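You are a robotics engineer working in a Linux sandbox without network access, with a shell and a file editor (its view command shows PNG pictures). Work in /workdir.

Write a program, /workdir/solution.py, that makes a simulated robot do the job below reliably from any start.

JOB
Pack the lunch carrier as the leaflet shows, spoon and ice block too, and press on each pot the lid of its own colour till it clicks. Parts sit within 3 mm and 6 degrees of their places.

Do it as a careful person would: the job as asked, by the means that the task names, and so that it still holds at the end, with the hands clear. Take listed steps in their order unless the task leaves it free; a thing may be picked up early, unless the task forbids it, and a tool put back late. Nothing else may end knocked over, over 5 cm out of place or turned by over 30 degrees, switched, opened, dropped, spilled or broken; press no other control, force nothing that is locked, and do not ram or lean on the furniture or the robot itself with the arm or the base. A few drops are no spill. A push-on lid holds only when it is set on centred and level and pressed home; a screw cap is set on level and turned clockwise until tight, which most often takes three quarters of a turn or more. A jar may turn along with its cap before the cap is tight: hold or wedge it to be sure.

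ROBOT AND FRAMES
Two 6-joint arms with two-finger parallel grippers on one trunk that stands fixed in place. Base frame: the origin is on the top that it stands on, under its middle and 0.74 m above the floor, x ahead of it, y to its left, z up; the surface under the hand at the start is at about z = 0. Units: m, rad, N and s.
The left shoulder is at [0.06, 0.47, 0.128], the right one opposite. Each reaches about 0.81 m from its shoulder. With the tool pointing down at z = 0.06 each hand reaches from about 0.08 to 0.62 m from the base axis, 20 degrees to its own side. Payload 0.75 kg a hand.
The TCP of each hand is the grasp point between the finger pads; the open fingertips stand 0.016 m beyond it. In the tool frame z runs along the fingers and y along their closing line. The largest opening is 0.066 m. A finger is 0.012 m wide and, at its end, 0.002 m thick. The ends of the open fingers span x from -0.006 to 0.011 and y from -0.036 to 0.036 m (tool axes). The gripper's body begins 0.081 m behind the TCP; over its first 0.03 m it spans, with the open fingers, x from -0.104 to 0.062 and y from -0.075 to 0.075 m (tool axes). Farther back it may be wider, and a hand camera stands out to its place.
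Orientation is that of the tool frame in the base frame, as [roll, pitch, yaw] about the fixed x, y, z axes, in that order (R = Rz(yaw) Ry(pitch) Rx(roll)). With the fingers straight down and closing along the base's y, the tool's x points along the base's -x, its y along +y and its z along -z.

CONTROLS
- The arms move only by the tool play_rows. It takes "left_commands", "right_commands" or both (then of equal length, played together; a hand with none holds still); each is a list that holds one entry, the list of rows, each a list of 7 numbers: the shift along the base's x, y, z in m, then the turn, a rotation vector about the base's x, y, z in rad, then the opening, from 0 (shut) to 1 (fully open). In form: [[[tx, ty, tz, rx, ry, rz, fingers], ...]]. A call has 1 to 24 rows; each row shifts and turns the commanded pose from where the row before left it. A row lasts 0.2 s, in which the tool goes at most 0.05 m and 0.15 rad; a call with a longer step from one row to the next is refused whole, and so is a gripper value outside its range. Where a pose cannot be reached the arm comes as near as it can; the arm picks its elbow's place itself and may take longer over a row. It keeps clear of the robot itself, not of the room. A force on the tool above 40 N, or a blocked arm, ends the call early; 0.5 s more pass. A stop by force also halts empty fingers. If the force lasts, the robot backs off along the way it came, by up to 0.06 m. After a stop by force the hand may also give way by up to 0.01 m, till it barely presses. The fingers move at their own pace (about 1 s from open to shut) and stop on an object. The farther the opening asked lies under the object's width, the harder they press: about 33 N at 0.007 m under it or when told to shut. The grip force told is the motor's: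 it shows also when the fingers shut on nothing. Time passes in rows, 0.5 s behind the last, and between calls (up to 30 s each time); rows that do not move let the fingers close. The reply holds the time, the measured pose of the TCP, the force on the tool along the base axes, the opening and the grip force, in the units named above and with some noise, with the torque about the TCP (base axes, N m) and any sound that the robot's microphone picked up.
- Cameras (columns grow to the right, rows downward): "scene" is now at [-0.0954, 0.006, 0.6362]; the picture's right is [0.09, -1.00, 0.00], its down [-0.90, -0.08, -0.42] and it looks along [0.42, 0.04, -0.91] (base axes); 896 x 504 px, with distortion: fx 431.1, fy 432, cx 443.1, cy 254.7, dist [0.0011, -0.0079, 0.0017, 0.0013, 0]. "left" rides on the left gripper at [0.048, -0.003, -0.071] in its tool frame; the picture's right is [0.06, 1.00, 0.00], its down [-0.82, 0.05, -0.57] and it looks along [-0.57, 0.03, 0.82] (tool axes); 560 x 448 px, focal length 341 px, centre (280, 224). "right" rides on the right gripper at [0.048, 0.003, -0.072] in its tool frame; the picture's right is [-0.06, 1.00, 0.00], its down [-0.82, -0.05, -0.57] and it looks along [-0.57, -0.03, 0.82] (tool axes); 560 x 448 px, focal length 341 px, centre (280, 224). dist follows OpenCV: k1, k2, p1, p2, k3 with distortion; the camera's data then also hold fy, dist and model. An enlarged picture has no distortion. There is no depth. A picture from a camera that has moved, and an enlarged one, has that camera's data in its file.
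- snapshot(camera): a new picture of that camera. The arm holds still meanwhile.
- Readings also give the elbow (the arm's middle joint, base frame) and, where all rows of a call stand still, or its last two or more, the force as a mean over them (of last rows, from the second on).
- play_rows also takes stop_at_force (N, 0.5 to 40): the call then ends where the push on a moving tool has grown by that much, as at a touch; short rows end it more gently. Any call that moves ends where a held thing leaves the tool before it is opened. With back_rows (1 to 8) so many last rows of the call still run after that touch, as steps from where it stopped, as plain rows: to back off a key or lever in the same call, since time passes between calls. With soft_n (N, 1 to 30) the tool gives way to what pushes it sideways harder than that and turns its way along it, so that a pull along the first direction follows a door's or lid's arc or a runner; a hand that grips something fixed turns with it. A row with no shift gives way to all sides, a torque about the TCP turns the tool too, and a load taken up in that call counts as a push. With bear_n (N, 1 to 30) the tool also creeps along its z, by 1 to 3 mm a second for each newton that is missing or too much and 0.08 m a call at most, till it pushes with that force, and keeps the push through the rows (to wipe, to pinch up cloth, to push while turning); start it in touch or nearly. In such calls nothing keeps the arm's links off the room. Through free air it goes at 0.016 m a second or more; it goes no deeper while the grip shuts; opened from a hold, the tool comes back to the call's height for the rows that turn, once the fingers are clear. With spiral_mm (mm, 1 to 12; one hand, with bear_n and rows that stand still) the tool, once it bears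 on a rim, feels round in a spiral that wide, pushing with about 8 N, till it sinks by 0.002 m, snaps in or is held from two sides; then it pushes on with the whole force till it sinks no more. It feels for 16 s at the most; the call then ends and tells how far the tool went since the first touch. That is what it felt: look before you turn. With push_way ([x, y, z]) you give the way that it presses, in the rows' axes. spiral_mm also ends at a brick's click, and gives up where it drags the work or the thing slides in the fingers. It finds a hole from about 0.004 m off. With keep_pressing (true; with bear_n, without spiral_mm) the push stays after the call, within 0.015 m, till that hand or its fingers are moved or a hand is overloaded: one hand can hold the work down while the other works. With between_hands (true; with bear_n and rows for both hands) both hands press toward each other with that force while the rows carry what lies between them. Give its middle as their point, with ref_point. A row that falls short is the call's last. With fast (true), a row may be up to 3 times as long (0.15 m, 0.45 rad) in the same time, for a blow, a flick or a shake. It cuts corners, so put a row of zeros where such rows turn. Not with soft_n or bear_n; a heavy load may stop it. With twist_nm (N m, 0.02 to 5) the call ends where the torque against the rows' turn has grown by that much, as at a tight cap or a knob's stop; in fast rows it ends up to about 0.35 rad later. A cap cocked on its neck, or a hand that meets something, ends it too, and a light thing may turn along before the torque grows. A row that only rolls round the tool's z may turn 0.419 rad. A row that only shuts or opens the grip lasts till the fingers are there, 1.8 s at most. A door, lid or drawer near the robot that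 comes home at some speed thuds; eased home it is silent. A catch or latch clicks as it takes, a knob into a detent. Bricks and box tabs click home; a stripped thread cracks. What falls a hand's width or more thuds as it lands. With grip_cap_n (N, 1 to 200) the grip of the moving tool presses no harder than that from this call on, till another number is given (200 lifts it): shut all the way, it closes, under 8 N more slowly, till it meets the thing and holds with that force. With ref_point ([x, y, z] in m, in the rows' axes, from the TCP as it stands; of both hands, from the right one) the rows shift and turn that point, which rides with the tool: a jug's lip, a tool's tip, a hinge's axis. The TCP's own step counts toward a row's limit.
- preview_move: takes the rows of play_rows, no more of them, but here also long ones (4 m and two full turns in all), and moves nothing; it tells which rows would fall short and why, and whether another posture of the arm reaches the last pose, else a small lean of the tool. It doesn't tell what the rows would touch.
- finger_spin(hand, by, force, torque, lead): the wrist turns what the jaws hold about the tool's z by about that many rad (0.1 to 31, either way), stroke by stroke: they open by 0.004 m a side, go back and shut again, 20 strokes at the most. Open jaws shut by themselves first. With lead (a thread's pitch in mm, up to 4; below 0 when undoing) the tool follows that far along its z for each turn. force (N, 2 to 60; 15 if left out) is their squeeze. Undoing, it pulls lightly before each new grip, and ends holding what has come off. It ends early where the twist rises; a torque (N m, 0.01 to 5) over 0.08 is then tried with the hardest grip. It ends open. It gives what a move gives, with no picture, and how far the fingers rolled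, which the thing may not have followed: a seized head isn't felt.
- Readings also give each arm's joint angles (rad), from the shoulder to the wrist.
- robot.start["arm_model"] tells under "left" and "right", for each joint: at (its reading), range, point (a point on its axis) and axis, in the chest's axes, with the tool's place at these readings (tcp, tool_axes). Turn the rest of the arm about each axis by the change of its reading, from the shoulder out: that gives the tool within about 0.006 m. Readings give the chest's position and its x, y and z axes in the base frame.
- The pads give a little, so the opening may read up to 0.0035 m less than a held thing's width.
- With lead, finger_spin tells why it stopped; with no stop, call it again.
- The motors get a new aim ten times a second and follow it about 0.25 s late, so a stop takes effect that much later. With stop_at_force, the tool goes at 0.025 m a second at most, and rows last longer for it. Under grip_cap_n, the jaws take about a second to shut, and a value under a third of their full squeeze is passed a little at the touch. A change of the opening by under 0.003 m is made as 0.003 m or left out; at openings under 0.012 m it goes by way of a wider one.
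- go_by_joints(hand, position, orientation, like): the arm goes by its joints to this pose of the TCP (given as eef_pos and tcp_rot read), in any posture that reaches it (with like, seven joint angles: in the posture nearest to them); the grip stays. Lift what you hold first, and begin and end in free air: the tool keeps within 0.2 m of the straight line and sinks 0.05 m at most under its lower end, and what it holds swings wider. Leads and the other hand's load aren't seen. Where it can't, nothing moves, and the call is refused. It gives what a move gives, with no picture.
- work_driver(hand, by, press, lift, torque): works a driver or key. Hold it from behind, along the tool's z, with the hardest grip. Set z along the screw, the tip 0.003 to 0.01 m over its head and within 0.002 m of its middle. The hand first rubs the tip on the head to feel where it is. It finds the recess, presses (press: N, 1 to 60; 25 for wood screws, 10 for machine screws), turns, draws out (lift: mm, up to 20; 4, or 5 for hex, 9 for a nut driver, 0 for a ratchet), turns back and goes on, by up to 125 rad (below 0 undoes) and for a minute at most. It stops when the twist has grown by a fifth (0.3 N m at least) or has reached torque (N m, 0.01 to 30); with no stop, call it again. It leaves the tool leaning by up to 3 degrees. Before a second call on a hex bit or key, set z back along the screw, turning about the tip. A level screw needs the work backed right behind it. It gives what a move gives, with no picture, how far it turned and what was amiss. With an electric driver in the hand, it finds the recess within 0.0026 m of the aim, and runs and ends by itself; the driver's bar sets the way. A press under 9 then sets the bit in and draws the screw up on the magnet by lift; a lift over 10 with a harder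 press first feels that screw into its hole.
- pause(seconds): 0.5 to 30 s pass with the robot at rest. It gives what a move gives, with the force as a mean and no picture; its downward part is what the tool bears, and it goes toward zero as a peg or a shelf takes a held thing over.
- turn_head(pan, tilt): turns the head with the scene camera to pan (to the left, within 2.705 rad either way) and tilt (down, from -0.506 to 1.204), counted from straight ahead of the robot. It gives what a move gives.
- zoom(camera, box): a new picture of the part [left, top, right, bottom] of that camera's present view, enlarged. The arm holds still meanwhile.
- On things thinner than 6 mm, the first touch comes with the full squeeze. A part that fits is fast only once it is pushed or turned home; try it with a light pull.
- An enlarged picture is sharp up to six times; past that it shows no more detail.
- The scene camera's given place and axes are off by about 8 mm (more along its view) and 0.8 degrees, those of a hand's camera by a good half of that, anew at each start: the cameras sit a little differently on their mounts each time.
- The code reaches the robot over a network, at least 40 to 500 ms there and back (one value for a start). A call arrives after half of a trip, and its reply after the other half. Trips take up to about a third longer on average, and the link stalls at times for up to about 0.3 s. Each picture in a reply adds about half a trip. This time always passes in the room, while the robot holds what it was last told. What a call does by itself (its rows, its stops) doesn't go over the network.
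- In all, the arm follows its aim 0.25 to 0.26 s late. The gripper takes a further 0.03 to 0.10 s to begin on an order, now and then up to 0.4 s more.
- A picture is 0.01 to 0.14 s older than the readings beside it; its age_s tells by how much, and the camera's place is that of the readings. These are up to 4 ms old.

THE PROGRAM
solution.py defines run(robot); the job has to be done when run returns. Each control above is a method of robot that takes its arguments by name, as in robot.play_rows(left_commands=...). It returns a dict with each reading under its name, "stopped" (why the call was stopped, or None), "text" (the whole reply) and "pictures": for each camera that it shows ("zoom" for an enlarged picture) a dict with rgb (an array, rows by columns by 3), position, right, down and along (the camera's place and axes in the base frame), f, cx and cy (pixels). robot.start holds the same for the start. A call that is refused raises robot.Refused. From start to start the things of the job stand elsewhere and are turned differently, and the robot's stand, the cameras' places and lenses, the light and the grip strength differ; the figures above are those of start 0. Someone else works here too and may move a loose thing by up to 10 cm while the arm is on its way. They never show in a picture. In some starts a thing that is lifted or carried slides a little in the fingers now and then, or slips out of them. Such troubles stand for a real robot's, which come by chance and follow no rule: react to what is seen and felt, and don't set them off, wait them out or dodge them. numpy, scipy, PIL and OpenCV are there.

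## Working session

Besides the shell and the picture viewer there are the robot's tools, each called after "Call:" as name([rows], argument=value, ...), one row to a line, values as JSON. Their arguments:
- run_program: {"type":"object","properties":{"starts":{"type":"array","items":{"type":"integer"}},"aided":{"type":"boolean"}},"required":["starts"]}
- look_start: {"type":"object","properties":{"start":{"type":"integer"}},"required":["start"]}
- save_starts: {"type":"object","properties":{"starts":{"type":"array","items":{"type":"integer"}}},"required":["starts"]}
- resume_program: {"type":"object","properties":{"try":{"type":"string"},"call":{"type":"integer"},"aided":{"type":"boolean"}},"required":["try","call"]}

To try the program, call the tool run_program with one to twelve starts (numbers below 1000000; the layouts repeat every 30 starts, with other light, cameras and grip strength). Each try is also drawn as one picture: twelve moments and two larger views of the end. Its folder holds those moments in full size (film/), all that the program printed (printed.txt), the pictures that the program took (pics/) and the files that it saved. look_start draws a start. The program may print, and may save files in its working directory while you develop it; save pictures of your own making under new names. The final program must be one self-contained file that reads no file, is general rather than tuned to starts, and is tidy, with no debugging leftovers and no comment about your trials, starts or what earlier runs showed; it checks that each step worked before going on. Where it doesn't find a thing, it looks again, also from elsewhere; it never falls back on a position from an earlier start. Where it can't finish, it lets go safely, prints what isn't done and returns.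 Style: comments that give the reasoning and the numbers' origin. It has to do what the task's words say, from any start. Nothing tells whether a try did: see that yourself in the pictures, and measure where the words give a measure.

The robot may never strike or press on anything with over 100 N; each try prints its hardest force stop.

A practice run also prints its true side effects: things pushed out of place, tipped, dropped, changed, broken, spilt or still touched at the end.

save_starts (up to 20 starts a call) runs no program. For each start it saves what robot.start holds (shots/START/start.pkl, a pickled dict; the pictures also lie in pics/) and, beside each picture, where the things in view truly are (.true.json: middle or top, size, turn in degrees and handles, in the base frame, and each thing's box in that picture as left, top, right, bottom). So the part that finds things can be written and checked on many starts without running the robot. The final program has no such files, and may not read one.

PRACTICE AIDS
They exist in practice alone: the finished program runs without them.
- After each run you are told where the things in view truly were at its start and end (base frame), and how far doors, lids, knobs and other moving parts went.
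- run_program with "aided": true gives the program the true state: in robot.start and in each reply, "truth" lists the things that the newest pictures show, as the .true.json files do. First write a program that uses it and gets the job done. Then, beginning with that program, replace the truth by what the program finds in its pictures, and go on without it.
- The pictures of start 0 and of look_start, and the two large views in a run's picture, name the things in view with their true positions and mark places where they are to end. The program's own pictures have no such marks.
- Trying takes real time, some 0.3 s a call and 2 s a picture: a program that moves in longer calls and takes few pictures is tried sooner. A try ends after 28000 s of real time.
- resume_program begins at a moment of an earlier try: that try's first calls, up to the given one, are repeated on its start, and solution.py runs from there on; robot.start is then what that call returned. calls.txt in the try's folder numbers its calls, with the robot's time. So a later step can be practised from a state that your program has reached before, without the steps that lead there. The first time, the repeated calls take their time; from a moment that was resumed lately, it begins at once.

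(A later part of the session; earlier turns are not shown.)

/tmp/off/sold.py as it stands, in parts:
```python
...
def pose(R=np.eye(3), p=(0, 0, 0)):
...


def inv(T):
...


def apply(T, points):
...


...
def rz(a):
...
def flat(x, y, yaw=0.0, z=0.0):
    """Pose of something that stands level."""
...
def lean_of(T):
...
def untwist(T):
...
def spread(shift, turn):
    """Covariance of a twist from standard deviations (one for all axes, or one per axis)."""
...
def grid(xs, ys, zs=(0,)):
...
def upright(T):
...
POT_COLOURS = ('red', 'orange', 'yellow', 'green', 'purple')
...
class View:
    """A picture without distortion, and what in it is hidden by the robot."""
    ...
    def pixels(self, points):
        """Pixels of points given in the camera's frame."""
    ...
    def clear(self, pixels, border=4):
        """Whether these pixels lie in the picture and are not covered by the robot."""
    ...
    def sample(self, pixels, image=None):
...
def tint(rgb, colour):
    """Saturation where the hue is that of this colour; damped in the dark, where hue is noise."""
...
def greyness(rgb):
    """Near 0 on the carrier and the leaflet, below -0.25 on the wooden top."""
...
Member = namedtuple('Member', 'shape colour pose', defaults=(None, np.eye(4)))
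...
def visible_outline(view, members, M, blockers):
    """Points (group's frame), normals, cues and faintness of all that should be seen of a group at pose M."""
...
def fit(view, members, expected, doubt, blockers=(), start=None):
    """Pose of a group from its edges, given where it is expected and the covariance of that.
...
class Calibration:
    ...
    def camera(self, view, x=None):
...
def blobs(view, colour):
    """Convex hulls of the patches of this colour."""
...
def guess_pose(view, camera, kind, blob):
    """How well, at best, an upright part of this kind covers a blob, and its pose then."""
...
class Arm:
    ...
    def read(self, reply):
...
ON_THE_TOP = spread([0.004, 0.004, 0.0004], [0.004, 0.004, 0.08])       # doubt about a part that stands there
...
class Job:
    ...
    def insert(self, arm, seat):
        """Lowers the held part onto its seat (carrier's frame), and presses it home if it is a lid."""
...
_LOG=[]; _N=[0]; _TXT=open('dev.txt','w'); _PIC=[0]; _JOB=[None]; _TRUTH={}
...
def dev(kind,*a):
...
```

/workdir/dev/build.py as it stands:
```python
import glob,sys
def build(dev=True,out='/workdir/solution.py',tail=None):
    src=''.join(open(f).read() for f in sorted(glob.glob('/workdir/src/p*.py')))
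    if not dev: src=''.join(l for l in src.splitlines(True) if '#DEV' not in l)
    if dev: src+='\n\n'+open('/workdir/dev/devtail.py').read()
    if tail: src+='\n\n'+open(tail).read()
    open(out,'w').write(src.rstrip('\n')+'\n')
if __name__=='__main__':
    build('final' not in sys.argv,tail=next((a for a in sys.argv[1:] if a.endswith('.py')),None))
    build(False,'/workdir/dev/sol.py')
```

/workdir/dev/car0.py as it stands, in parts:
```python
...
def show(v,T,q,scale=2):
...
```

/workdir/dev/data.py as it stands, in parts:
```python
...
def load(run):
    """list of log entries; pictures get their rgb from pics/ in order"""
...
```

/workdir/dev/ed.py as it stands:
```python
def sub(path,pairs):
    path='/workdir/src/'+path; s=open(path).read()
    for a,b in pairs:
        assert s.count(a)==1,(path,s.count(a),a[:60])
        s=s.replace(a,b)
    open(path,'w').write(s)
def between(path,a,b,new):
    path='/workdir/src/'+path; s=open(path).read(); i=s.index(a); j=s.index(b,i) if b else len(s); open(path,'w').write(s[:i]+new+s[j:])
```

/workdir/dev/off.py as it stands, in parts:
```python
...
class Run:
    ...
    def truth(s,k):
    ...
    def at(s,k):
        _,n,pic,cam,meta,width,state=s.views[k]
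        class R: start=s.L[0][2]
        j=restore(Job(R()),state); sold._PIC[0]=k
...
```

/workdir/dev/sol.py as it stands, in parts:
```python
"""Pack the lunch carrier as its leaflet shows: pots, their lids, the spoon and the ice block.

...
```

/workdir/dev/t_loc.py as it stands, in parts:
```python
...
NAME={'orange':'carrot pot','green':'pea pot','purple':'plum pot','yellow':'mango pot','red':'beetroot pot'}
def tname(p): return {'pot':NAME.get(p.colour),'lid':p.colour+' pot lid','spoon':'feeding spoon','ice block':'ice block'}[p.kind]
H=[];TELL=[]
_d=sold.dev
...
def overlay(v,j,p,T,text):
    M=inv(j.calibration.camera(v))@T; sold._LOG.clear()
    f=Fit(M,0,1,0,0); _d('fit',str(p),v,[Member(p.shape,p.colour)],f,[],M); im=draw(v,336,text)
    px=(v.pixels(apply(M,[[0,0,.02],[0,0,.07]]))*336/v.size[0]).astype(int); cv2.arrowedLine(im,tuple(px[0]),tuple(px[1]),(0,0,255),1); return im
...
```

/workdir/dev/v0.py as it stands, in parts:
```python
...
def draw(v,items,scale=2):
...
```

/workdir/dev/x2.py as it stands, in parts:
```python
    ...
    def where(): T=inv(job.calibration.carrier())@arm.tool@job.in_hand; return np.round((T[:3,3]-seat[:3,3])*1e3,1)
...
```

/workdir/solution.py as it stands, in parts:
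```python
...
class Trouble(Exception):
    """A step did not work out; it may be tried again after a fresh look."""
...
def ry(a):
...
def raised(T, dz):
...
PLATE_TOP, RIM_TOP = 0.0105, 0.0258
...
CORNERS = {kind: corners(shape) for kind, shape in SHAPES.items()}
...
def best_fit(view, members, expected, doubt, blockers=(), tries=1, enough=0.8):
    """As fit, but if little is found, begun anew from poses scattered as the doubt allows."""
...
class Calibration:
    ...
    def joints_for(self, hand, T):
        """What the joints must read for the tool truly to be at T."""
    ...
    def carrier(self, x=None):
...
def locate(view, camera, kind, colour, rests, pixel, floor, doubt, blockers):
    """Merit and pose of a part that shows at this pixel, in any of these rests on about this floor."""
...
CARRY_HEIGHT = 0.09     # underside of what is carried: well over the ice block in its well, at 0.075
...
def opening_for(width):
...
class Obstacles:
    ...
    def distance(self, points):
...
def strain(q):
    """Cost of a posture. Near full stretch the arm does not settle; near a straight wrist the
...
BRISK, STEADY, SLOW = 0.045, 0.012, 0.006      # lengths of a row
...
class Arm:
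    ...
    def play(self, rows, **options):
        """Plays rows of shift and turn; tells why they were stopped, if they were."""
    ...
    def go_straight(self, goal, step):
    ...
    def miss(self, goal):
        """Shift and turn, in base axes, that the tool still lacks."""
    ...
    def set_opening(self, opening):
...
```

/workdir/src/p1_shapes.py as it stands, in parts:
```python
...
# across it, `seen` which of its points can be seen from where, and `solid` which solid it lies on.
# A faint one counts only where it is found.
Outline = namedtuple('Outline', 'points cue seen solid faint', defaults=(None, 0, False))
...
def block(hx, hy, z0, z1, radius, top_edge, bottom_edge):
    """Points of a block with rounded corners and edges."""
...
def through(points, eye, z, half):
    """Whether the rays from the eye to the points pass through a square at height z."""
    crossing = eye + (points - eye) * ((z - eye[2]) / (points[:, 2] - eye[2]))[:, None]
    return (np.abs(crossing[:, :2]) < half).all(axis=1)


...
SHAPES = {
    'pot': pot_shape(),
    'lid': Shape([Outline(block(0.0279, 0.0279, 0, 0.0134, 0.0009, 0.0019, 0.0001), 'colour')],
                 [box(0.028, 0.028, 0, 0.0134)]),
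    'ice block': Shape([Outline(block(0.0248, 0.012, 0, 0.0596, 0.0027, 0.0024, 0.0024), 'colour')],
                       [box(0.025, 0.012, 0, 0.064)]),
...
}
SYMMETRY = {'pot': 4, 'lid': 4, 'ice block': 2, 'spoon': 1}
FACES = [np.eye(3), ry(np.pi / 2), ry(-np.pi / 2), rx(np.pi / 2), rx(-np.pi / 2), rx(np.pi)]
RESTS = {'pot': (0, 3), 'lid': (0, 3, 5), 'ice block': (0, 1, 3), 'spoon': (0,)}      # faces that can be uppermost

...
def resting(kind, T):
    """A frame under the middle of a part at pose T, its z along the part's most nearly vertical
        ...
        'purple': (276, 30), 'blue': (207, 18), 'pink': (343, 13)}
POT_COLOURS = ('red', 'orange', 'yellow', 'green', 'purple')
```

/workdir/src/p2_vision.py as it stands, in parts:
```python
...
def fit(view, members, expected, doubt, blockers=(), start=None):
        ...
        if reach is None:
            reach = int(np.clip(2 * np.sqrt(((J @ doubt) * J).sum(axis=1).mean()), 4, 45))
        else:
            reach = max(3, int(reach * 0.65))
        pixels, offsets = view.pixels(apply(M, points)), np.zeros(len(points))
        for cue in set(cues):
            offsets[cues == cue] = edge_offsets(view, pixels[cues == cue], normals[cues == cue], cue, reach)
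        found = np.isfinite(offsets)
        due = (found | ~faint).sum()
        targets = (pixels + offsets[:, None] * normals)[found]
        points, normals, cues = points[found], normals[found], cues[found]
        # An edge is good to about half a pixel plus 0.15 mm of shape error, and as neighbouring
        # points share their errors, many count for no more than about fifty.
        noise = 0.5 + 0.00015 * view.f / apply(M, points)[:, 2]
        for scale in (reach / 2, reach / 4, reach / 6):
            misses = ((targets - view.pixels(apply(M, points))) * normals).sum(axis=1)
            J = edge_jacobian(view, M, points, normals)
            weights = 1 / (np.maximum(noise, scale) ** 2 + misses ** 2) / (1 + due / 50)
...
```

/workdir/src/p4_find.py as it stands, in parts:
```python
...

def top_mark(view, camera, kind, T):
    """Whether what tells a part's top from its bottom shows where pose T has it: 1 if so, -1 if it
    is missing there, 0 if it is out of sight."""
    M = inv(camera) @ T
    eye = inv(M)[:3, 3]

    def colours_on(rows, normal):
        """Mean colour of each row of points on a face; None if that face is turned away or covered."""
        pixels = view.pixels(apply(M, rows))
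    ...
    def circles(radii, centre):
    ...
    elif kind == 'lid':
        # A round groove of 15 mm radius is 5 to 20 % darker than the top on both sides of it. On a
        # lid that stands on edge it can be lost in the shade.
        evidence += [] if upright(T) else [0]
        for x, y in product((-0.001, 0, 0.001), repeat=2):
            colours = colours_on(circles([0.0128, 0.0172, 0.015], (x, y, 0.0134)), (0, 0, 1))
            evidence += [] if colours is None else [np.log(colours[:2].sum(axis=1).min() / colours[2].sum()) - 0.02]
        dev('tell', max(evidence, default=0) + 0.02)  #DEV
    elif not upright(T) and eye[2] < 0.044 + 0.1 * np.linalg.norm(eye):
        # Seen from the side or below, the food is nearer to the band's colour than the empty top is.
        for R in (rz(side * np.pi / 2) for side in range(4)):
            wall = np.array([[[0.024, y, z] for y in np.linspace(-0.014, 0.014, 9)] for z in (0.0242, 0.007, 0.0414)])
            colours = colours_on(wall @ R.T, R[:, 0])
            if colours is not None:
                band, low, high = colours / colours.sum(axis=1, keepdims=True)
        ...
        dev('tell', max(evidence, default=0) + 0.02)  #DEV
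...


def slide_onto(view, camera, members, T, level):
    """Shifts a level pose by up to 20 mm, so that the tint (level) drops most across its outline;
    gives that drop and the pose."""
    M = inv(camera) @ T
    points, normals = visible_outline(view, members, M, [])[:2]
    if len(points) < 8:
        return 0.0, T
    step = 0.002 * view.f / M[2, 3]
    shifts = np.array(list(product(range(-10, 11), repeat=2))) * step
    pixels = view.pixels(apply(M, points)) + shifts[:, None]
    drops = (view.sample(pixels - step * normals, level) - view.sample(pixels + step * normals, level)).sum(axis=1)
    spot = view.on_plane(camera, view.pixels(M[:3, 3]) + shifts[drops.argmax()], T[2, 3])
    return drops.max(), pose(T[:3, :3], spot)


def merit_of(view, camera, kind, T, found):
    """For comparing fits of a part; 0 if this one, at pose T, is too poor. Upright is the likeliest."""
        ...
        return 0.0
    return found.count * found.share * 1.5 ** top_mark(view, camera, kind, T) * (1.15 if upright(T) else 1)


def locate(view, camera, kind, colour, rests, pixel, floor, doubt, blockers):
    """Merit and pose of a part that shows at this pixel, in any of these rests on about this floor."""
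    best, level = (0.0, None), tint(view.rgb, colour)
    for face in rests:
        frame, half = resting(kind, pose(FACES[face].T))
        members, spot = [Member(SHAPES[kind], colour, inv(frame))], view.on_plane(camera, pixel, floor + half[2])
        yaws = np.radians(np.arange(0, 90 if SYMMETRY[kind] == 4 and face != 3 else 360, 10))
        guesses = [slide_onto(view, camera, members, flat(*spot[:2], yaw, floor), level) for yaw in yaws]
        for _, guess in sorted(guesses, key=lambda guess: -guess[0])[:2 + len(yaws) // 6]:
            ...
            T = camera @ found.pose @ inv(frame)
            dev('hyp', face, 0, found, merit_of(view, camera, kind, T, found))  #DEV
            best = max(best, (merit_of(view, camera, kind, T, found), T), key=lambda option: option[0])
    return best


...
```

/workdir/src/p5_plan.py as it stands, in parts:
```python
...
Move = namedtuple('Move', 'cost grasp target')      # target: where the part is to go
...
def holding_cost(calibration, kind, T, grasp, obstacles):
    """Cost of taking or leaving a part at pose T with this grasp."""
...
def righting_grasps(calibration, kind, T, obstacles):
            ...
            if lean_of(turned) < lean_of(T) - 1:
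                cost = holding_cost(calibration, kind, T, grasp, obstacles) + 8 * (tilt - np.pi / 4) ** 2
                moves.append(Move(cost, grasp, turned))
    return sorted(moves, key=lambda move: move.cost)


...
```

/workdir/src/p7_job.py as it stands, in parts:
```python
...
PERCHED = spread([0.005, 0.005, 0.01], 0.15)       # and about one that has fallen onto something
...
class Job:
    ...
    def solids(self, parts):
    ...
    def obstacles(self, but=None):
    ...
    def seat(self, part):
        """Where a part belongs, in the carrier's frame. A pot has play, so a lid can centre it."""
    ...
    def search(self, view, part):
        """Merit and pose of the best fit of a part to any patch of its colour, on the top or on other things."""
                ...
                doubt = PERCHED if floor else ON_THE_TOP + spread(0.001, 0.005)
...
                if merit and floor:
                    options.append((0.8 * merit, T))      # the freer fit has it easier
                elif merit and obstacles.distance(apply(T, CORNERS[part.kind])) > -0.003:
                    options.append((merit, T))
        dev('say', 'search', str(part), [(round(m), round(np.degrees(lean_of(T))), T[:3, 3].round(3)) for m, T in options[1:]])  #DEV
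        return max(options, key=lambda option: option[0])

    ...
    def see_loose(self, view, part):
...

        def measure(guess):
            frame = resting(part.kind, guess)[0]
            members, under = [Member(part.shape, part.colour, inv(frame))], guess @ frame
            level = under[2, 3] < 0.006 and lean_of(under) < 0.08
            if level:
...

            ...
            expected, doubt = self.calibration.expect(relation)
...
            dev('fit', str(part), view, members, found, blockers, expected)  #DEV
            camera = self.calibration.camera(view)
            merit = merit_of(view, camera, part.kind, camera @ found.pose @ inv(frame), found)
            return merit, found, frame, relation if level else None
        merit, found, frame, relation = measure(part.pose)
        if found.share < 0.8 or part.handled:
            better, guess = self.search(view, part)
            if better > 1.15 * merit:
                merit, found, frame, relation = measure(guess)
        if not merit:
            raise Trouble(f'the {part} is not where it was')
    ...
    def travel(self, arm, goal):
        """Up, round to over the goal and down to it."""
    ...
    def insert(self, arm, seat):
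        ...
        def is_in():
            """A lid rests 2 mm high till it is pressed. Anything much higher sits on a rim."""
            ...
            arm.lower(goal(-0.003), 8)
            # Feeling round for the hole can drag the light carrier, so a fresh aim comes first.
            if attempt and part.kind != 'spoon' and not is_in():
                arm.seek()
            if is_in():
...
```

View /workdir/dev/a.png

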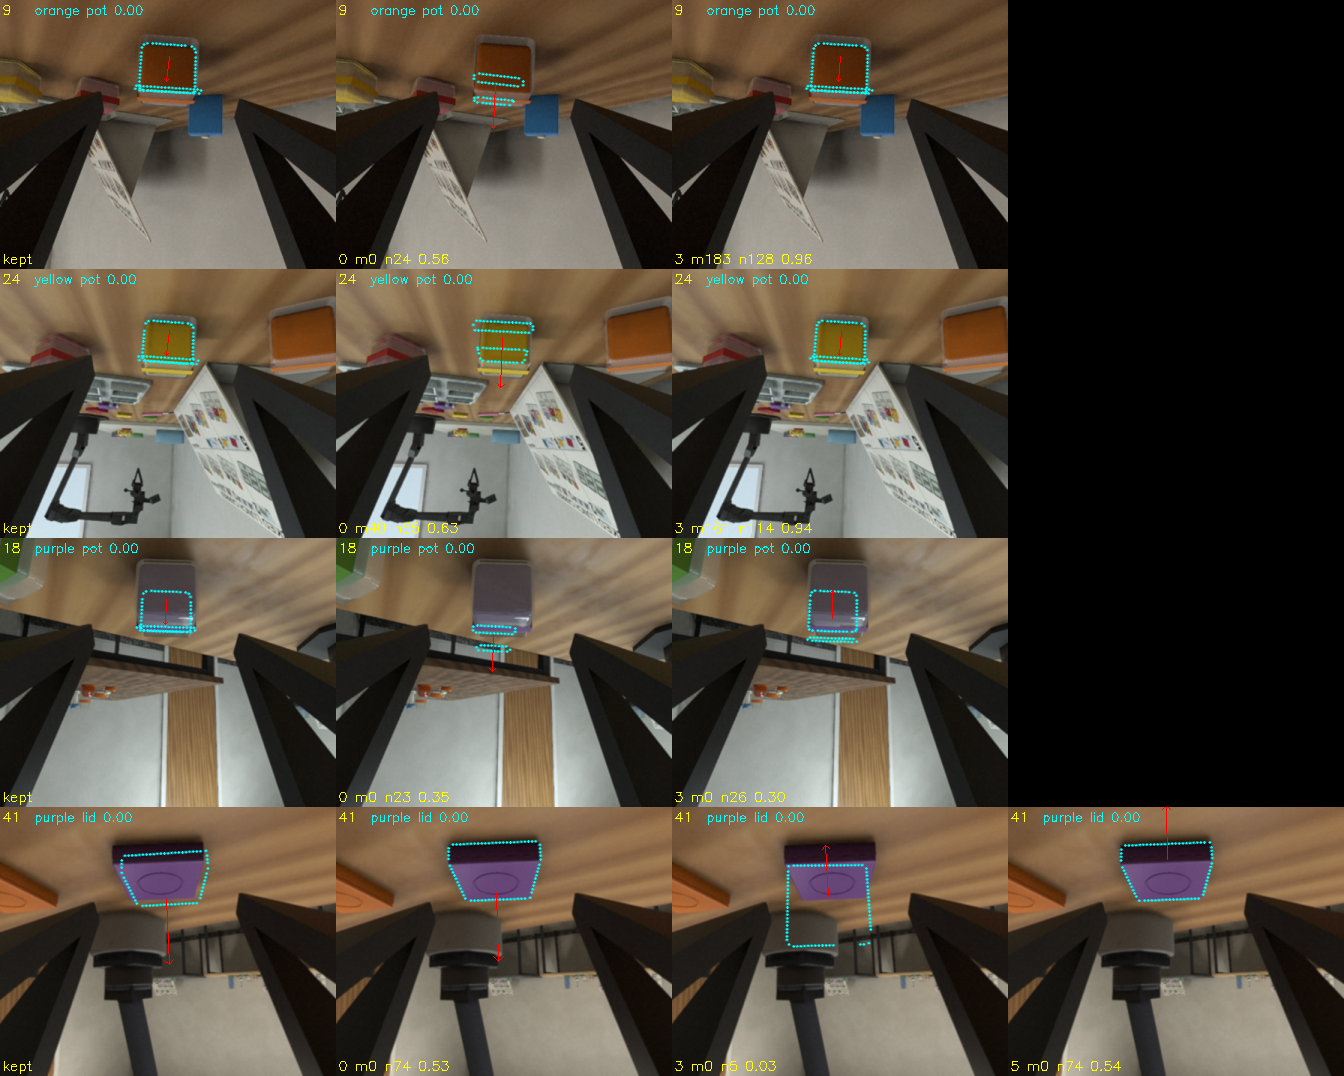

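```bash
cd /workdir/dev; cat > t_sat.py <<'EOF'
from t_loc import *
import glob,json,re
full={c:[] for c in POT_COLOURS}; pale={c:[] for c in POT_COLOURS}
def lev(v,M,z,c):
    px=v.pixels(apply(M,[[0.008*rz(a)[0]+(0,0,z) for a in np.linspace(0,6.1,36)]]))
    if not v.clear(px).all(): return None
    return float(tint(v.sample(px).mean(axis=1)[None],c)[0,0])
for d in sorted(glob.glob('/workdir/shots/*')):
    s=pickle.load(open(d+'/start.pkl','rb'))
    for cam in ('scene','left','right'):
        v=View(cam,s['pictures'][cam]); T=json.load(open(f'{d}/pics/000_{cam}.true.json')); T=T['things'] if isinstance(T,dict) else T
        for c in POT_COLOURS:
            for t in T:
                if t['name']==NAME[c]:
                    g=[guess_pose(v,v.read_pose,'pot',b) for b in blobs(v,c)]; g=[x for x in g if x[0]>.75 and np.linalg.norm(x[1][:2,3]-t['centre'][:2])<.04]
                    if g:
                        l=lev(v,inv(v.read_pose)@g[0][1],.0363,c)
                        if l is not None: full[c].append(l)
for d in sorted(glob.glob('/workdir/runs/025_*')):
    R=Run(d.split('/')[-1])
    for k in R.views:
        j,v=R.at(k); tr=R.truth(k)
        for p in j.parts[:5]:
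            t=tr.get(tname(p))
            if not t or p.pose is None or p is j.held: continue
            M=inv(j.calibration.camera(v))@p.pose; eye=inv(M)[:3,3]
            if M[2,3]<.05 or M[2,3]>.35 and v.camera!='scene': continue
            if abs(t['tilt']-np.degrees(lean_of(p.pose)))>20: continue
            if eye[2]<-.5*np.linalg.norm(eye) and t['tilt']>170: l=lev(v,M,0,p.colour); l and pale[p.colour].append(l)
            elif eye[2]>.044+.5*np.linalg.norm(eye) and t['tilt']<10 and np.linalg.norm(v.pixels(M[:3,3])-v.centre)<120 and M[2,3]<.22: l=lev(v,M,.0363,p.colour); l and full[p.colour].append(l)
for c in POT_COLOURS: print(c,len(full[c]),np.percentile(full[c],[0,5,50,100]).round(2),'pale',len(pale[c]),np.percentile(pale[c] or [0],[0,50,100]).round(2))
EOF
python t_sat.py
```

```text
red 57 [0.63 0.66 0.68 0.72] pale 0 [0. 0. 0.]
orange 56 [0.72 0.72 0.76 0.79] pale 5 [0.38 0.42 0.42]
yellow 61 [0.72 0.73 0.78 0.82] pale 0 [0. 0. 0.]
green 50 [0.48 0.54 0.59 0.62] pale 0 [0. 0. 0.]
purple 52 [0.41 0.42 0.46 0.5 ] pale 5 [0.02 0.07 0.11]
```

```bash
cd /workdir; cat > /tmp/e1.py <<'EOF'
import sys; sys.path.insert(0,'/workdir/dev')
from ed import *
sub('p1_shapes.py',[
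("""    return (np.abs(crossing[:, :2]) < half).all(axis=1)
""","""    return (np.abs(crossing[:, :2]) < half).all(axis=1) & (eye[2] > 0.044)
"""),
('''    """Whether the rays from the eye to the points pass through a square at height z."""''',
 '''    """Whether the rays from an eye above a pot to these points pass through a square at height z."""'''),
("""SYMMETRY = {""","""# However a pot has tumbled, its clear wall shows greyer than the wood. That edge is too soft for fine work.
TUMBLED = dict(SHAPES, pot=SHAPES['pot']._replace(outlines=SHAPES['pot'].outlines + [
    Outline(block(0.025, 0.025, 0, 0.044, 0.0062, 0.0003, 0.005), 'plate', faint=True)]))
SYMMETRY = {"""),
("'pot': (0, 3), 'lid'","'pot': (0, 3, 5), 'lid'"),
("""POT_COLOURS = ('red', 'orange', 'yellow', 'green', 'purple')
""","""# Saturation of the bare food, the same within a tenth in any light; behind a pot's wall it is under two thirds of that.
FOOD_TINT = {'red': 0.68, 'orange': 0.76, 'yellow': 0.78, 'green': 0.59, 'purple': 0.46}
POT_COLOURS = tuple(FOOD_TINT)
"""),
])
EOF
python /tmp/e1.py; cd dev; cat > t_sil.py <<'EOF'
from t_loc import *
import glob,re
data=[]
for d in sorted(glob.glob('/workdir/runs/025_*')):
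    R=Run(d.split('/')[-1]); txt=open(d+'/dev.txt').read()
    for k,c in re.findall(r'GAL (\d+) (\w+) pot',txt):
        k=int(k); j,v=R.at(k); p=next(p for p in j.parts if p.colour==c)
        if v.camera=='scene': continue
        fr=resting('pot',p.pose)[0]; M=inv(j.calibration.camera(v))@p.pose@fr
        f=fit(v,[Member(TUMBLED['pot'],c,inv(fr))],M,ON_THE_TOP+spread(.001,.005)); data.append((v,c,fr,M,f)); print(R.name,k,c,f.count,round(f.share,2),(untwist(inv(M)@f.pose)*1e3).round(0))
ims=[]
for v,c,fr,M,f in data:
    sold._LOG.clear(); _d('fit',c,v,[Member(TUMBLED['pot'],c,inv(fr))],f,[],M); im=draw(v,1120); ctr=(v.pixels(apply(f.pose,[0,0,.03]))*2).astype(int); x,y=np.clip(ctr,[170,170],[950,726]); ims.append(im[y-170:y+170,x-170:x+170])
show(ims[:15],5)
for h,r,b in ((.025,.0062,.005),(.0245,.0062,.005),(.0255,.0062,.005),(.025,.005,.005),(.025,.0075,.005),(.025,.0062,.003),(.025,.0062,.006),(.025,.0062,.001)):
    sh=SHAPES['pot']._replace(outlines=SHAPES['pot'].outlines+[Outline(block(h,h,0,.044,r,.0003,b),'plate')])
    fs=[fit(v,[Member(sh,c,inv(fr))],f.pose,ON_THE_TOP) for v,c,fr,M,f in data]; print(h,r,b,np.mean([f.share for f in fs]).round(3),np.min([f.share for f in fs]).round(3))
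EOF
python t_sil.py
```

```text
025_start11 18 purple 62 0.87 [-1. -1.  0. -1.  1. 31.]
025_start11 19 purple 81 0.88 [-1. -1.  0. -3. -0. 18.]
025_start11 28 yellow 110 0.92 [-6. -6.  0.  0. -6. 10.]
025_start11 29 yellow 166 0.95 [-6. -5.  1.  5.  0. 13.]
025_start11 38 red 32 0.48 [ -2.  -2.  -0.   1.  -3. -40.]
025_start11 39 red 168 0.95 [ 3. -2.  1. -1. -0.  4.]
025_start22 14 orange 118 0.8 [ -0.   1.  -0.   3.  -8. -14.]
025_start22 15 orange 187 0.95 [ -0.   0.   0.   1.  -2. -12.]
025_start22 31 purple 75 0.94 [ 7.  6.  1. -1.  2. 17.]
025_start22 32 purple 176 0.93 [ 7.  6.  2. -1.  1. 19.]
025_start8 27 purple 70 0.9 [ 1.  1.  0.  3. -0. 23.]
025_start8 28 purple 182 0.98 [ 1. -0.  1. -1.  1. 21.]
025_start8 39 yellow 148 0.99 [  0.   0.   1.   4.  -1. -21.]
025_start8 40 yellow 173 0.9 [  0.  -0.   0.   3.   1. -19.]
025_start8 49 red 147 0.98 [ 2. -4.  0.  2. -4. 13.]
025_start8 50 red 183 0.98 [ 1. -3.  0.  3. -2. 14.]Traceback (most recent call last):
  File "/workdir/dev/t_sil.py", line 13, in <module>
    sold._LOG.clear(); _d('fit',c,v,[Member(TUMBLED['pot'],c,inv(fr))],f,[],M); im=draw(v,1120); ctr=(v.pixels(apply(f.pose,[0,0,.03]))*2).astype(int); x,y=np.clip(ctr,[170,170],[950,726]); ims.append(im[y-170:y+170,x-170:x+170])
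                       ^^
NameError: name '_d' is not defined. Did you mean: 'd'?
```

View /workdir/dev/a.png

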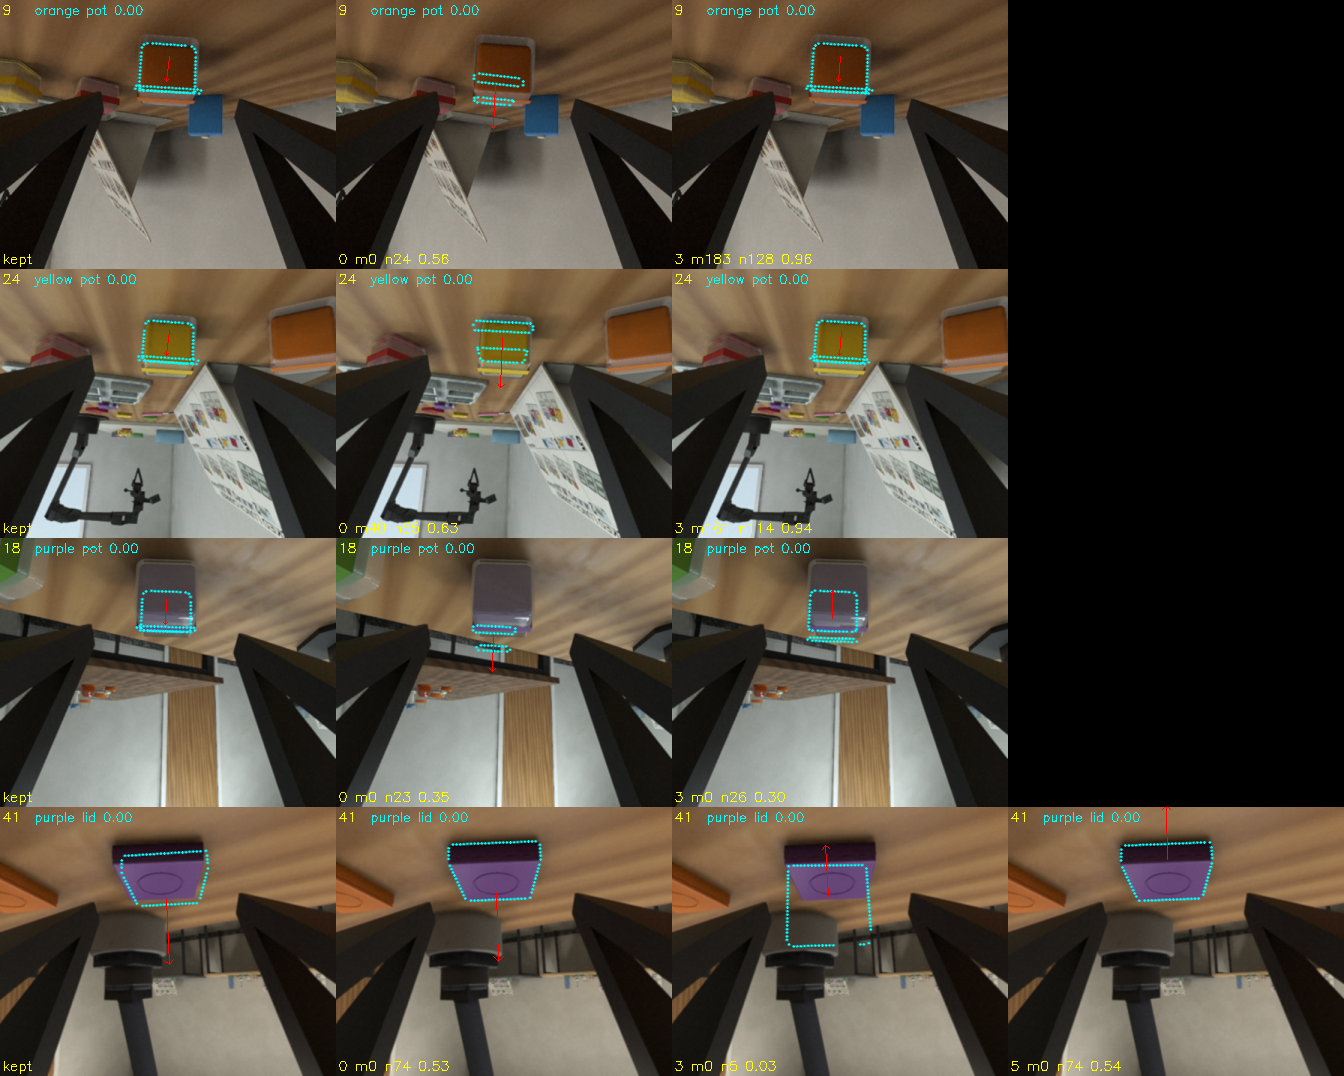

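```bash
cd /workdir/dev; sed -i "s/_d('fit'/sold.dev('fit'/; s/; print(R.name,k,c,f.count.*//" t_sil.py; python t_sil.py
```

```text
0.025 0.0062 0.005 0.871 0.378
0.0245 0.0062 0.005 0.741 0.31
0.0255 0.0062 0.005 0.722 0.422
0.025 0.005 0.005 0.826 0.398
0.025 0.0075 0.005 0.845 0.367
0.025 0.0062 0.003 0.811 0.423
0.025 0.0062 0.006 0.831 0.323
0.025 0.0062 0.001 0.584 0.272
```

```bash
cd /workdir; cat > /tmp/e1.py <<'EOF'
import sys; sys.path.insert(0,'/workdir/dev')
from ed import *
sub('p4_find.py',[
("def top_mark(view, camera, kind, T):","def top_mark(view, camera, kind, colour, T):"),
("""    elif not upright(T) and eye[2] < 0.044 + 0.1 * np.linalg.norm(eye):
        # Seen from the side or below, the food is nearer to the band's colour than the empty top is.
""","""    elif abs(eye[2] - 0.022) > 0.022 + 0.35 * np.linalg.norm(eye):
        # The food shows its full colour through the pot's mouth, and is milky through its bottom.
        end = np.sign(eye[2])
        colours = colours_on(circles([0.006], (0, 0, 0.0363 * (end > 0))), (0, 0, end))
        evidence += [] if colours is None else [end * (tint(colours[None], colour)[0, 0] / FOOD_TINT[colour] - 0.78)]
    else:
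        # Seen from the side, the food is nearer to the band's colour than the empty top is.
"""),
('''def slide_onto(view, camera, members, T, level):
    """Shifts a level pose by up to 20 mm, so that the tint (level) drops most across its outline;
    gives that drop and the pose."""
    M = inv(camera) @ T
    points, normals = visible_outline(view, members, M, [])[:2]
    if len(points) < 8:
        return 0.0, T
    step = 0.002 * view.f / M[2, 3]
    shifts = np.array(list(product(range(-10, 11), repeat=2))) * step
    pixels = view.pixels(apply(M, points)) + shifts[:, None]
    drops = (view.sample(pixels - step * normals, level) - view.sample(pixels + step * normals, level)).sum(axis=1)
''','''def slide_onto(view, camera, members, T, levels):
    """Shifts a level pose by up to 30 mm, so that each cue's picture in `levels` drops most across
    its outlines; gives that drop and the pose."""
    M = inv(camera) @ T
    points, normals, cues, _ = visible_outline(view, members, M, [])
    if len(points) < 8:
        return 0.0, T
    step = 0.002 * view.f / M[2, 3]
    shifts = grid(range(-15, 16), range(-15, 16))[:, :2] * step
    pixels = view.pixels(apply(M, points)) + shifts[:, None]
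    drops = sum(side * view.sample((pixels - side * step * normals)[:, cues == cue], levels[cue]).sum(axis=1)
                for cue in set(cues) for side in (1, -1))
'''),
("def merit_of(view, camera, kind, T, found):","def merit_of(view, camera, kind, colour, T, found):"),
("1.5 ** top_mark(view, camera, kind, T)","1.5 ** top_mark(view, camera, kind, colour, T)"),
("    best, level = (0.0, None), tint(view.rgb, colour)\n","    best, levels = (0.0, None), {colour: tint(view.rgb, colour), 'plate': 2 * greyness(view.rgb)}\n"),
("[Member(SHAPES[kind], colour, inv(frame))]","[Member(TUMBLED[kind], colour, inv(frame))]"),
("flat(*spot[:2], yaw, floor), level)","flat(*spot[:2], yaw, floor), levels)"),
("dev('hyp', face, 0, found, merit_of(view, camera, kind, T, found))","dev('hyp', face, 0, found, merit_of(view, camera, kind, colour, T, found))"),
("best = max(best, (merit_of(view, camera, kind, T, found), T)","best = max(best, (merit_of(view, camera, kind, colour, T, found), T)"),
])
sub('p7_job.py',[
("merit_of(view, camera, part.kind, camera @","merit_of(view, camera, part.kind, part.colour, camera @"),
("""            members, under = [Member(part.shape, part.colour, inv(frame))], guess @ frame
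""","""            shape = TUMBLED[part.kind] if thorough else part.shape
            members, under = [Member(shape, part.colour, inv(frame))], guess @ frame
"""),
("        def measure(guess):","        def measure(guess, thorough):"),
("""        merit, found, frame, relation = measure(part.pose)
        if found.share < 0.8 or part.handled:
            better, guess = self.search(view, part)
            if better > 1.15 * merit:
                merit, found, frame, relation = measure(guess)
""","""        merit, found, frame, relation = measure(part.pose, part.handled)
        if found.share < 0.8 or part.handled:
            better, guess = self.search(view, part)
            if better > 1.15 * merit:
                merit, found, frame, relation = measure(guess, part.handled)
"""),
])
EOF
python /tmp/e1.py; cat dev/t_loose.py
```

```text
"""see_loose with the search forced, on all logged hand views of loose parts"""
from t_loc import *
import glob,collections
from multiprocessing import Pool
def one(d):
    r=Run(d.split('/')[-1]); out=[]
    for k,fs in r.fits.items():
        if r.views[k][3]=='scene': continue
        e=[e for e in fs if e[2].split()[0] in HUES]
        if not e: continue
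        j,v=r.at(k); p=next(p for p in j.parts if e[0][2]==str(p)); p.handled=True; H.clear(); TELL.clear(); before=p.pose; t0=time.time()
        try: j.see_loose(v,p); ok=True
        except Trouble: ok=False
        t=r.truth(k).get(tname(p)); per={}
        for f,y,fo,me in H: per[f]=max(per.get(f,0),round(me))
        out.append((f'{r.name}:{k}',str(p),ok,round(np.degrees(lean_of(p.pose))),t and t['tilt'],round(float(e[-1][5]),2),per,TELL[0] if TELL else None,round(float(np.linalg.norm((p.pose-before)[:3,3])*1e3)),time.time()-t0))
    return out
if __name__=='__main__':
    ds=sorted(sum((glob.glob('/workdir/runs/'+a+'*') for a in sys.argv[1:]),[]))
    O=sum(Pool(os.cpu_count()).map(one,ds),[]); G=collections.defaultdict(list)
    for o in O:
        if o[7] is not None: G[o[1]].append(o[7])
        other=max([m for f,m in o[6].items() if f]+[0])
        if not o[2] or o[3]>5 or (o[4] or 0)>5 or other>0.8*o[6].get(0,0): print(o[:9])
    print(len(O),'time',np.mean([o[9] for o in O]),max(o[9] for o in O))
    for k,g in sorted(G.items()): print(k,len(g),np.round(np.percentile(g,[0,10,50,100]),3))
```

```bash
cd /workdir; cat > /tmp/e1.py <<'EOF'
import sys; sys.path.insert(0,'/workdir/dev')
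from ed import *
sub('p7_job.py',[
("""            shape = TUMBLED[part.kind] if thorough else part.shape
""",""),
("""
        def measure(guess, thorough):""","""        shape = TUMBLED[part.kind] if part.handled else part.shape

        def measure(guess):"""),
("measure(part.pose, part.handled)","measure(part.pose)"),
("measure(guess, part.handled)","measure(guess)"),
])
EOF
python /tmp/e1.py; cd dev; nproc; cat > t_search.py <<'EOF'
"""search() on every logged view, for each part that is truly near the picture's middle; lean and place against the truth"""
from t_loc import *
import glob
from multiprocessing import Pool
def one(a):
    name,k=a; r=Run(name); out=[]; j,v=r.at(k); tr=r.truth(k)
    if v.camera=='scene' and v.f<600 or not j.parts: return out
    cam=j.calibration.camera(v); ct=tr.get('lunch carrier')
    for p in j.parts:
        t=tr.get(tname(p))
        if not t or p is j.held or p.seated is not None: continue
        X=apply(inv(cam),np.array(t['centre'])); px=v.pixels(X)
        if X[2]<.05 or (v.camera!='scene' and (X[2]>.23 or abs(px[0]-280)>70 or not 60<px[1]<230 or j.held)) or (v.camera=='scene' and np.abs(px-v.size/2).max()>110): continue
        p.handled=True; H.clear(); t0=time.time(); m,T=j.search(v,p); per={}
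        for f,y,fo,me in H: per[f]=max(per.get(f,0),round(me))
        c=None if T is None else apply(T,p.shape.solids[0].pose[:3,3])
        out.append((f'{name.replace("start","")}:{k}',v.camera[0],str(p),t['tilt'],None if T is None else round(np.degrees(lean_of(T))),None if T is None else round(np.linalg.norm(c-t['centre'])*1e3),per,round(time.time()-t0,1)))
    return out
if __name__=='__main__':
    ds=sorted(sum((glob.glob('/workdir/runs/'+a+'*') for a in sys.argv[1:]),[])); jobs=[(d.split('/')[-1],k) for d in ds for k in Run(d.split('/')[-1]).views]
    O=sum(Pool(os.cpu_count()).map(one,jobs,4),[]); bad=0
    for o in O:
        ms=sorted(o[6].values())+[0]
        if o[4] is None or abs(o[3]-o[4])>15 or o[5]>40: bad+=1; print('BAD',*o)
    print(len(O),'bad',bad,'by tilt',{t:sum(abs(o[3]-t)<20 for o in O) for t in (0,90,180)},'time',np.mean([o[7] for o in O]).round(1),max(o[7] for o in O))
EOF
export OMP_NUM_THREADS=1 OPENBLAS_NUM_THREADS=1; time python t_search.py 025 023
```

```text
2multiprocessing.pool.RemoteTraceback: 
"""
Traceback (most recent call last):
  File "/workdir/dev/t_search.py", line 6, in one
    name,k=a; r=Run(name); out=[]; j,v=r.at(k); tr=r.truth(k)
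                                       ~~~~^^^
  File "/workdir/dev/off.py", line 21, in at
    j=restore(Job(R()),state); sold._PIC[0]=k
              ~~~^^^^^
  File "/tmp/off/sold.py", line 1851, in _ji
    def _ji(self,*a): _Job(self,*a); _JOB[0]=self
                      ~~~~^^^^^^^^^
  File "/tmp/off/sold.py", line 1200, in __init__
    self.arms = {hand: Arm(robot, hand, self.calibration) for hand in SIDE}
                       ~~~^^^^^^^^^^^^^^^^^^^^^^^^^^^^^^^
  File "/tmp/off/sold.py", line 1063, in __init__
    self.picture_offset = robot.start['pictures'][hand]['position'] - camera[:3, 3]
                          ~~~~~~~~~~~~~~~~~~~~~~~^^^^^^
KeyError: 'left'
"""

The above exception was the direct cause of the following exception:

Traceback (most recent call last):
  File "/workdir/dev/t_search.py", line 21, in <module>
    O=sum(Pool(os.cpu_count()).map(one,jobs,4),[]); bad=0
          ~~~~~~~~~~~~~~~~~~~~~~~~^^^^^^^^^^^^
KeyError: 'left'

real	1m31.051s
user	2m56.465s
sys	0m1.652s
```

```bash
cd /workdir/dev; sed -i "s/class R: start=s.L\[0\]\[2\]/class R: start=next((e[2] for e in s.L if e[0]=='start0'),s.L[0][2])/" off.py; export OMP_NUM_THREADS=1 OPENBLAS_NUM_THREADS=1; time python t_search.py 025 023
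```

```text
BAD 025_11:15 l purple pot 90 None None {0: 0, 3: 0, 5: 0} 0.6
BAD 025_11:17 l purple pot 180 None None {} 0.0
BAD 025_11:18 l purple pot 180 None None {} 0.0
BAD 025_11:19 l purple pot 180 None None {} 0.0
BAD 025_19:19 l purple pot 90 None None {0: 0, 3: 0, 5: 0} 0.6
BAD 025_19:27 l red pot 0 176 3 {0: 117, 3: 0, 5: 147} 4.7
BAD 025_22:7 r orange pot 0 179 21 {0: 181, 3: 84, 5: 251} 10.1
BAD 025_22:10 r orange pot 90 None None {0: 0, 3: 0, 5: 0} 0.6
BAD 025_22:14 r orange pot 180 None None {} 0.0
BAD 025_22:23 l purple pot 0 173 18 {0: 131, 3: 100, 5: 158} 5.5
BAD 025_22:31 l purple pot 180 None None {} 0.0
BAD 025_22:41 r purple lid 0 None None {0: 0, 3: 0, 5: 0} 0.6
BAD 025_8:20 r purple pot 0 180 4 {0: 175, 3: 110, 5: 176} 2.9
BAD 025_8:24 r purple pot 90 None None {0: 0, 3: 0, 5: 0} 1.1
104 bad 14 by tilt {0: 40, 90: 44, 180: 20} time 1.7 10.1
real	1m35.360s
user	3m4.622s
sys	0m1.827s
```

```bash
cd /workdir/dev; sed -i "s/\[Member(p.shape,p.colour)\],f,\[\],M); im=draw/[Member(TUMBLED[p.kind],p.colour)],f,[],M); im=draw/" t_loc.py; python t_one.py 025_19:27 025_22:7 025_22:23 025_8:20
```

```text
025_19:27 [(np.float64(0.38), 41), (np.float64(0.84), 78)]
025_22:7 [(np.float64(0.93), 258), (np.float64(0.9), 159)]
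025_22:23 [(np.float64(0.75), 117), (np.float64(0.87), 123)]
025_8:20 [(np.float64(0.91), 242)]
```

View /workdir/dev/a.png

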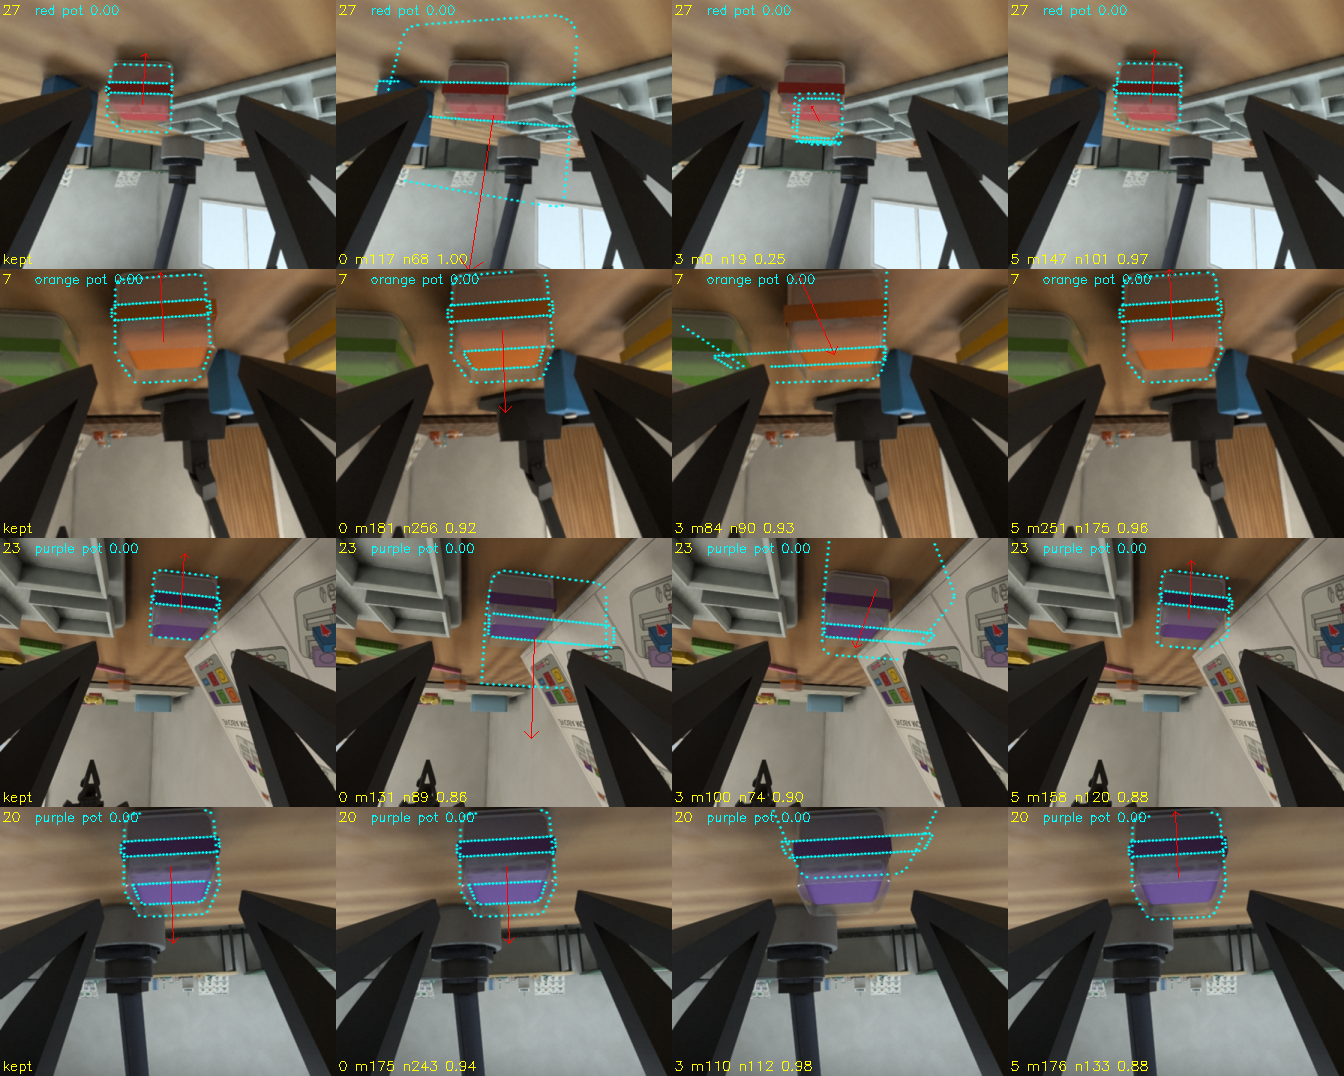

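```bash
cd /workdir; cat > /tmp/e1.py <<'EOF'
import sys; sys.path.insert(0,'/workdir/dev')
from ed import *
sub('p4_find.py',[
("""    else:
        # Seen from the side, the food is nearer to the band's colour than the empty top is.
""","""    elif abs(T[2, 2]) < 0.7 and eye[2] < 0.044 + 0.1 * np.linalg.norm(eye):
        # On the side of a lying pot, the food is nearer to the band's colour than the empty top is.
"""),
])
sub('p2_vision.py',[
("        due = (found | ~faint).sum()\n","        due = np.where(found | ~faint, 1, 0.25).sum()\n"),
])
sub('p1_shapes.py',[
("# A faint one counts only where it is found.","# A faint one counts for little where it is missed."),
])
sub('p7_job.py',[
("""        if found.share < 0.8 or part.handled:
""","""        stands = upright(part.pose) and merit > found.count * found.share
        if found.share < 0.8 or (part.handled and not stands):
"""),
])
sub('p5_plan.py',[
("""                cost = holding_cost(calibration, kind, T, grasp, obstacles) + 8 * (tilt - np.pi / 4) ** 2
                moves.append(Move(cost, grasp, turned))
""","""                # Tilted forward, the camera looks along the top and can hardly tell how far off the part is.
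                cost = holding_cost(calibration, kind, T, grasp, obstacles) + 8 * (tilt - np.pi / 4) ** 2 + (way > 0)
                moves.append(Move(cost, grasp, turned))
"""),
])
EOF
python /tmp/e1.py; cd dev; export OMP_NUM_THREADS=1 OPENBLAS_NUM_THREADS=1; time python t_search.py 025 023
```

```text
BAD 025_11:15 l purple pot 90 None None {0: 0, 3: 0, 5: 0} 0.6
BAD 025_11:17 l purple pot 180 None None {} 0.0
BAD 025_11:18 l purple pot 180 None None {} 0.0
BAD 025_11:19 l purple pot 180 None None {} 0.0
BAD 025_19:19 l purple pot 90 None None {0: 0, 3: 0, 5: 0} 0.6
BAD 025_22:10 r orange pot 90 None None {0: 0, 3: 0, 5: 0} 0.6
BAD 025_22:14 r orange pot 180 None None {} 0.0
BAD 025_22:31 l purple pot 180 None None {} 0.0
BAD 025_22:41 r purple lid 0 None None {0: 0, 3: 0, 5: 0} 0.6
BAD 025_8:24 r purple pot 90 None None {0: 0, 3: 0, 5: 0} 1.1
104 bad 10 by tilt {0: 40, 90: 44, 180: 20} time 1.6 9.6
real	1m33.905s
user	3m2.082s
sys	0m1.578s
```

```bash
cd /workdir; cat > /tmp/e1.py <<'EOF'
import sys; sys.path.insert(0,'/workdir/dev')
from ed import *
sub('p7_job.py',[
("""                merit, T = locate(alone, camera, part.kind, part.colour, rests, pixel, floor, doubt, blockers)
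                if merit and floor:
                    options.append((0.8 * merit, T))      # the freer fit has it easier
                elif merit and obstacles.distance(apply(T, CORNERS[part.kind])) > -0.003:
                    options.append((merit, T))
""","""                # A perched lid may well lie on its own pot, so that one cannot be left out then.
                merit, T = locate(view if floor else alone, camera, part.kind, part.colour, rests, pixel, floor, doubt, blockers)
                if merit and floor and obstacles.distance(apply(T, part.shape.solids[0].pose[None, :3, 3])) > -0.008:
                    options.append((0.8 * merit, T))      # the freer fit has it easier
                elif merit and not floor and obstacles.distance(apply(T, CORNERS[part.kind])) > -0.003:
                    options.append((merit, T))
"""),
("""            found = best_fit(alone, members, expected, doubt + (ON_THE_TOP if level else PERCHED), blockers, 6, 0.9)
""","""            doubt = doubt + (ON_THE_TOP if level else PERCHED)
            found = best_fit(alone if level else view, members, expected, doubt, blockers, 6, 0.9)
"""),
("""            # Feeling round for the hole can drag the light carrier, so a fresh aim comes first.
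            if attempt and part.kind != 'spoon' and not is_in():
""","""            # Feeling round for the hole can drag the light carrier: it is for a part that is still
            # up on the rim after a fresh aim.
            if attempt and part.kind != 'spoon' and not is_in() and -arm.miss(goal(0))[2] > 0.55 * entry:
"""),
])
EOF
python /tmp/e1.py; cat > dev/exp_drop.py <<'EOF'
_insert=Job.insert; _R=[None]; _DROPS=[]
def insert(self,arm,seat):
    if _R[0] is None: _R[0]=np.random.default_rng(int(abs(self.calibration.x).sum()*1e7)%2**31)
    r=_R[0]; part=self.held
    if part not in _DROPS and r.random()<{'pot':.3,'lid':.45}.get(part.kind,.4):
        _DROPS.append(part); stage=r.integers(3); entry={'spoon':.027,'lid':PLATE_TOP+.044}.get(part.kind,RIM_TOP)-seat[2,3]
        goal=lambda h:self.calibration.carrier()@raised(seat,h)@inv(self.in_hand); top=goal(CARRY_HEIGHT+.003-seat[2,3])
        off=r.uniform(-1,1,2)*(.05,.015,.01)[stage]; G=pose(p=(*off,0))@(top if stage<2 else goal(entry+.02))
        if stage==0: G=pose(G[:3,:3]@ry(r.uniform(-.3,.3))@rz(r.uniform(-.3,.3)),G[:3,3]+(0,0,.01))
        if not np.isfinite(strain(self.calibration.joints_for(arm.hand,G))): G=top
        self.travel(arm,G); arm.opening=opening_for(self.grasp.width); arm.play([np.zeros(6)]*3); arm.go_straight(raised(arm.tool,.03),STEADY); arm.set_opening(0)
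        dev('say','DROP',str(part),stage); raise Trouble('dropped')
    _insert(self,arm,seat)
Job.insert=insert
EOF
python dev/build.py dev/exp_drop.py && python -m py_compile solution.py && echo ok
```

```text
ok
```

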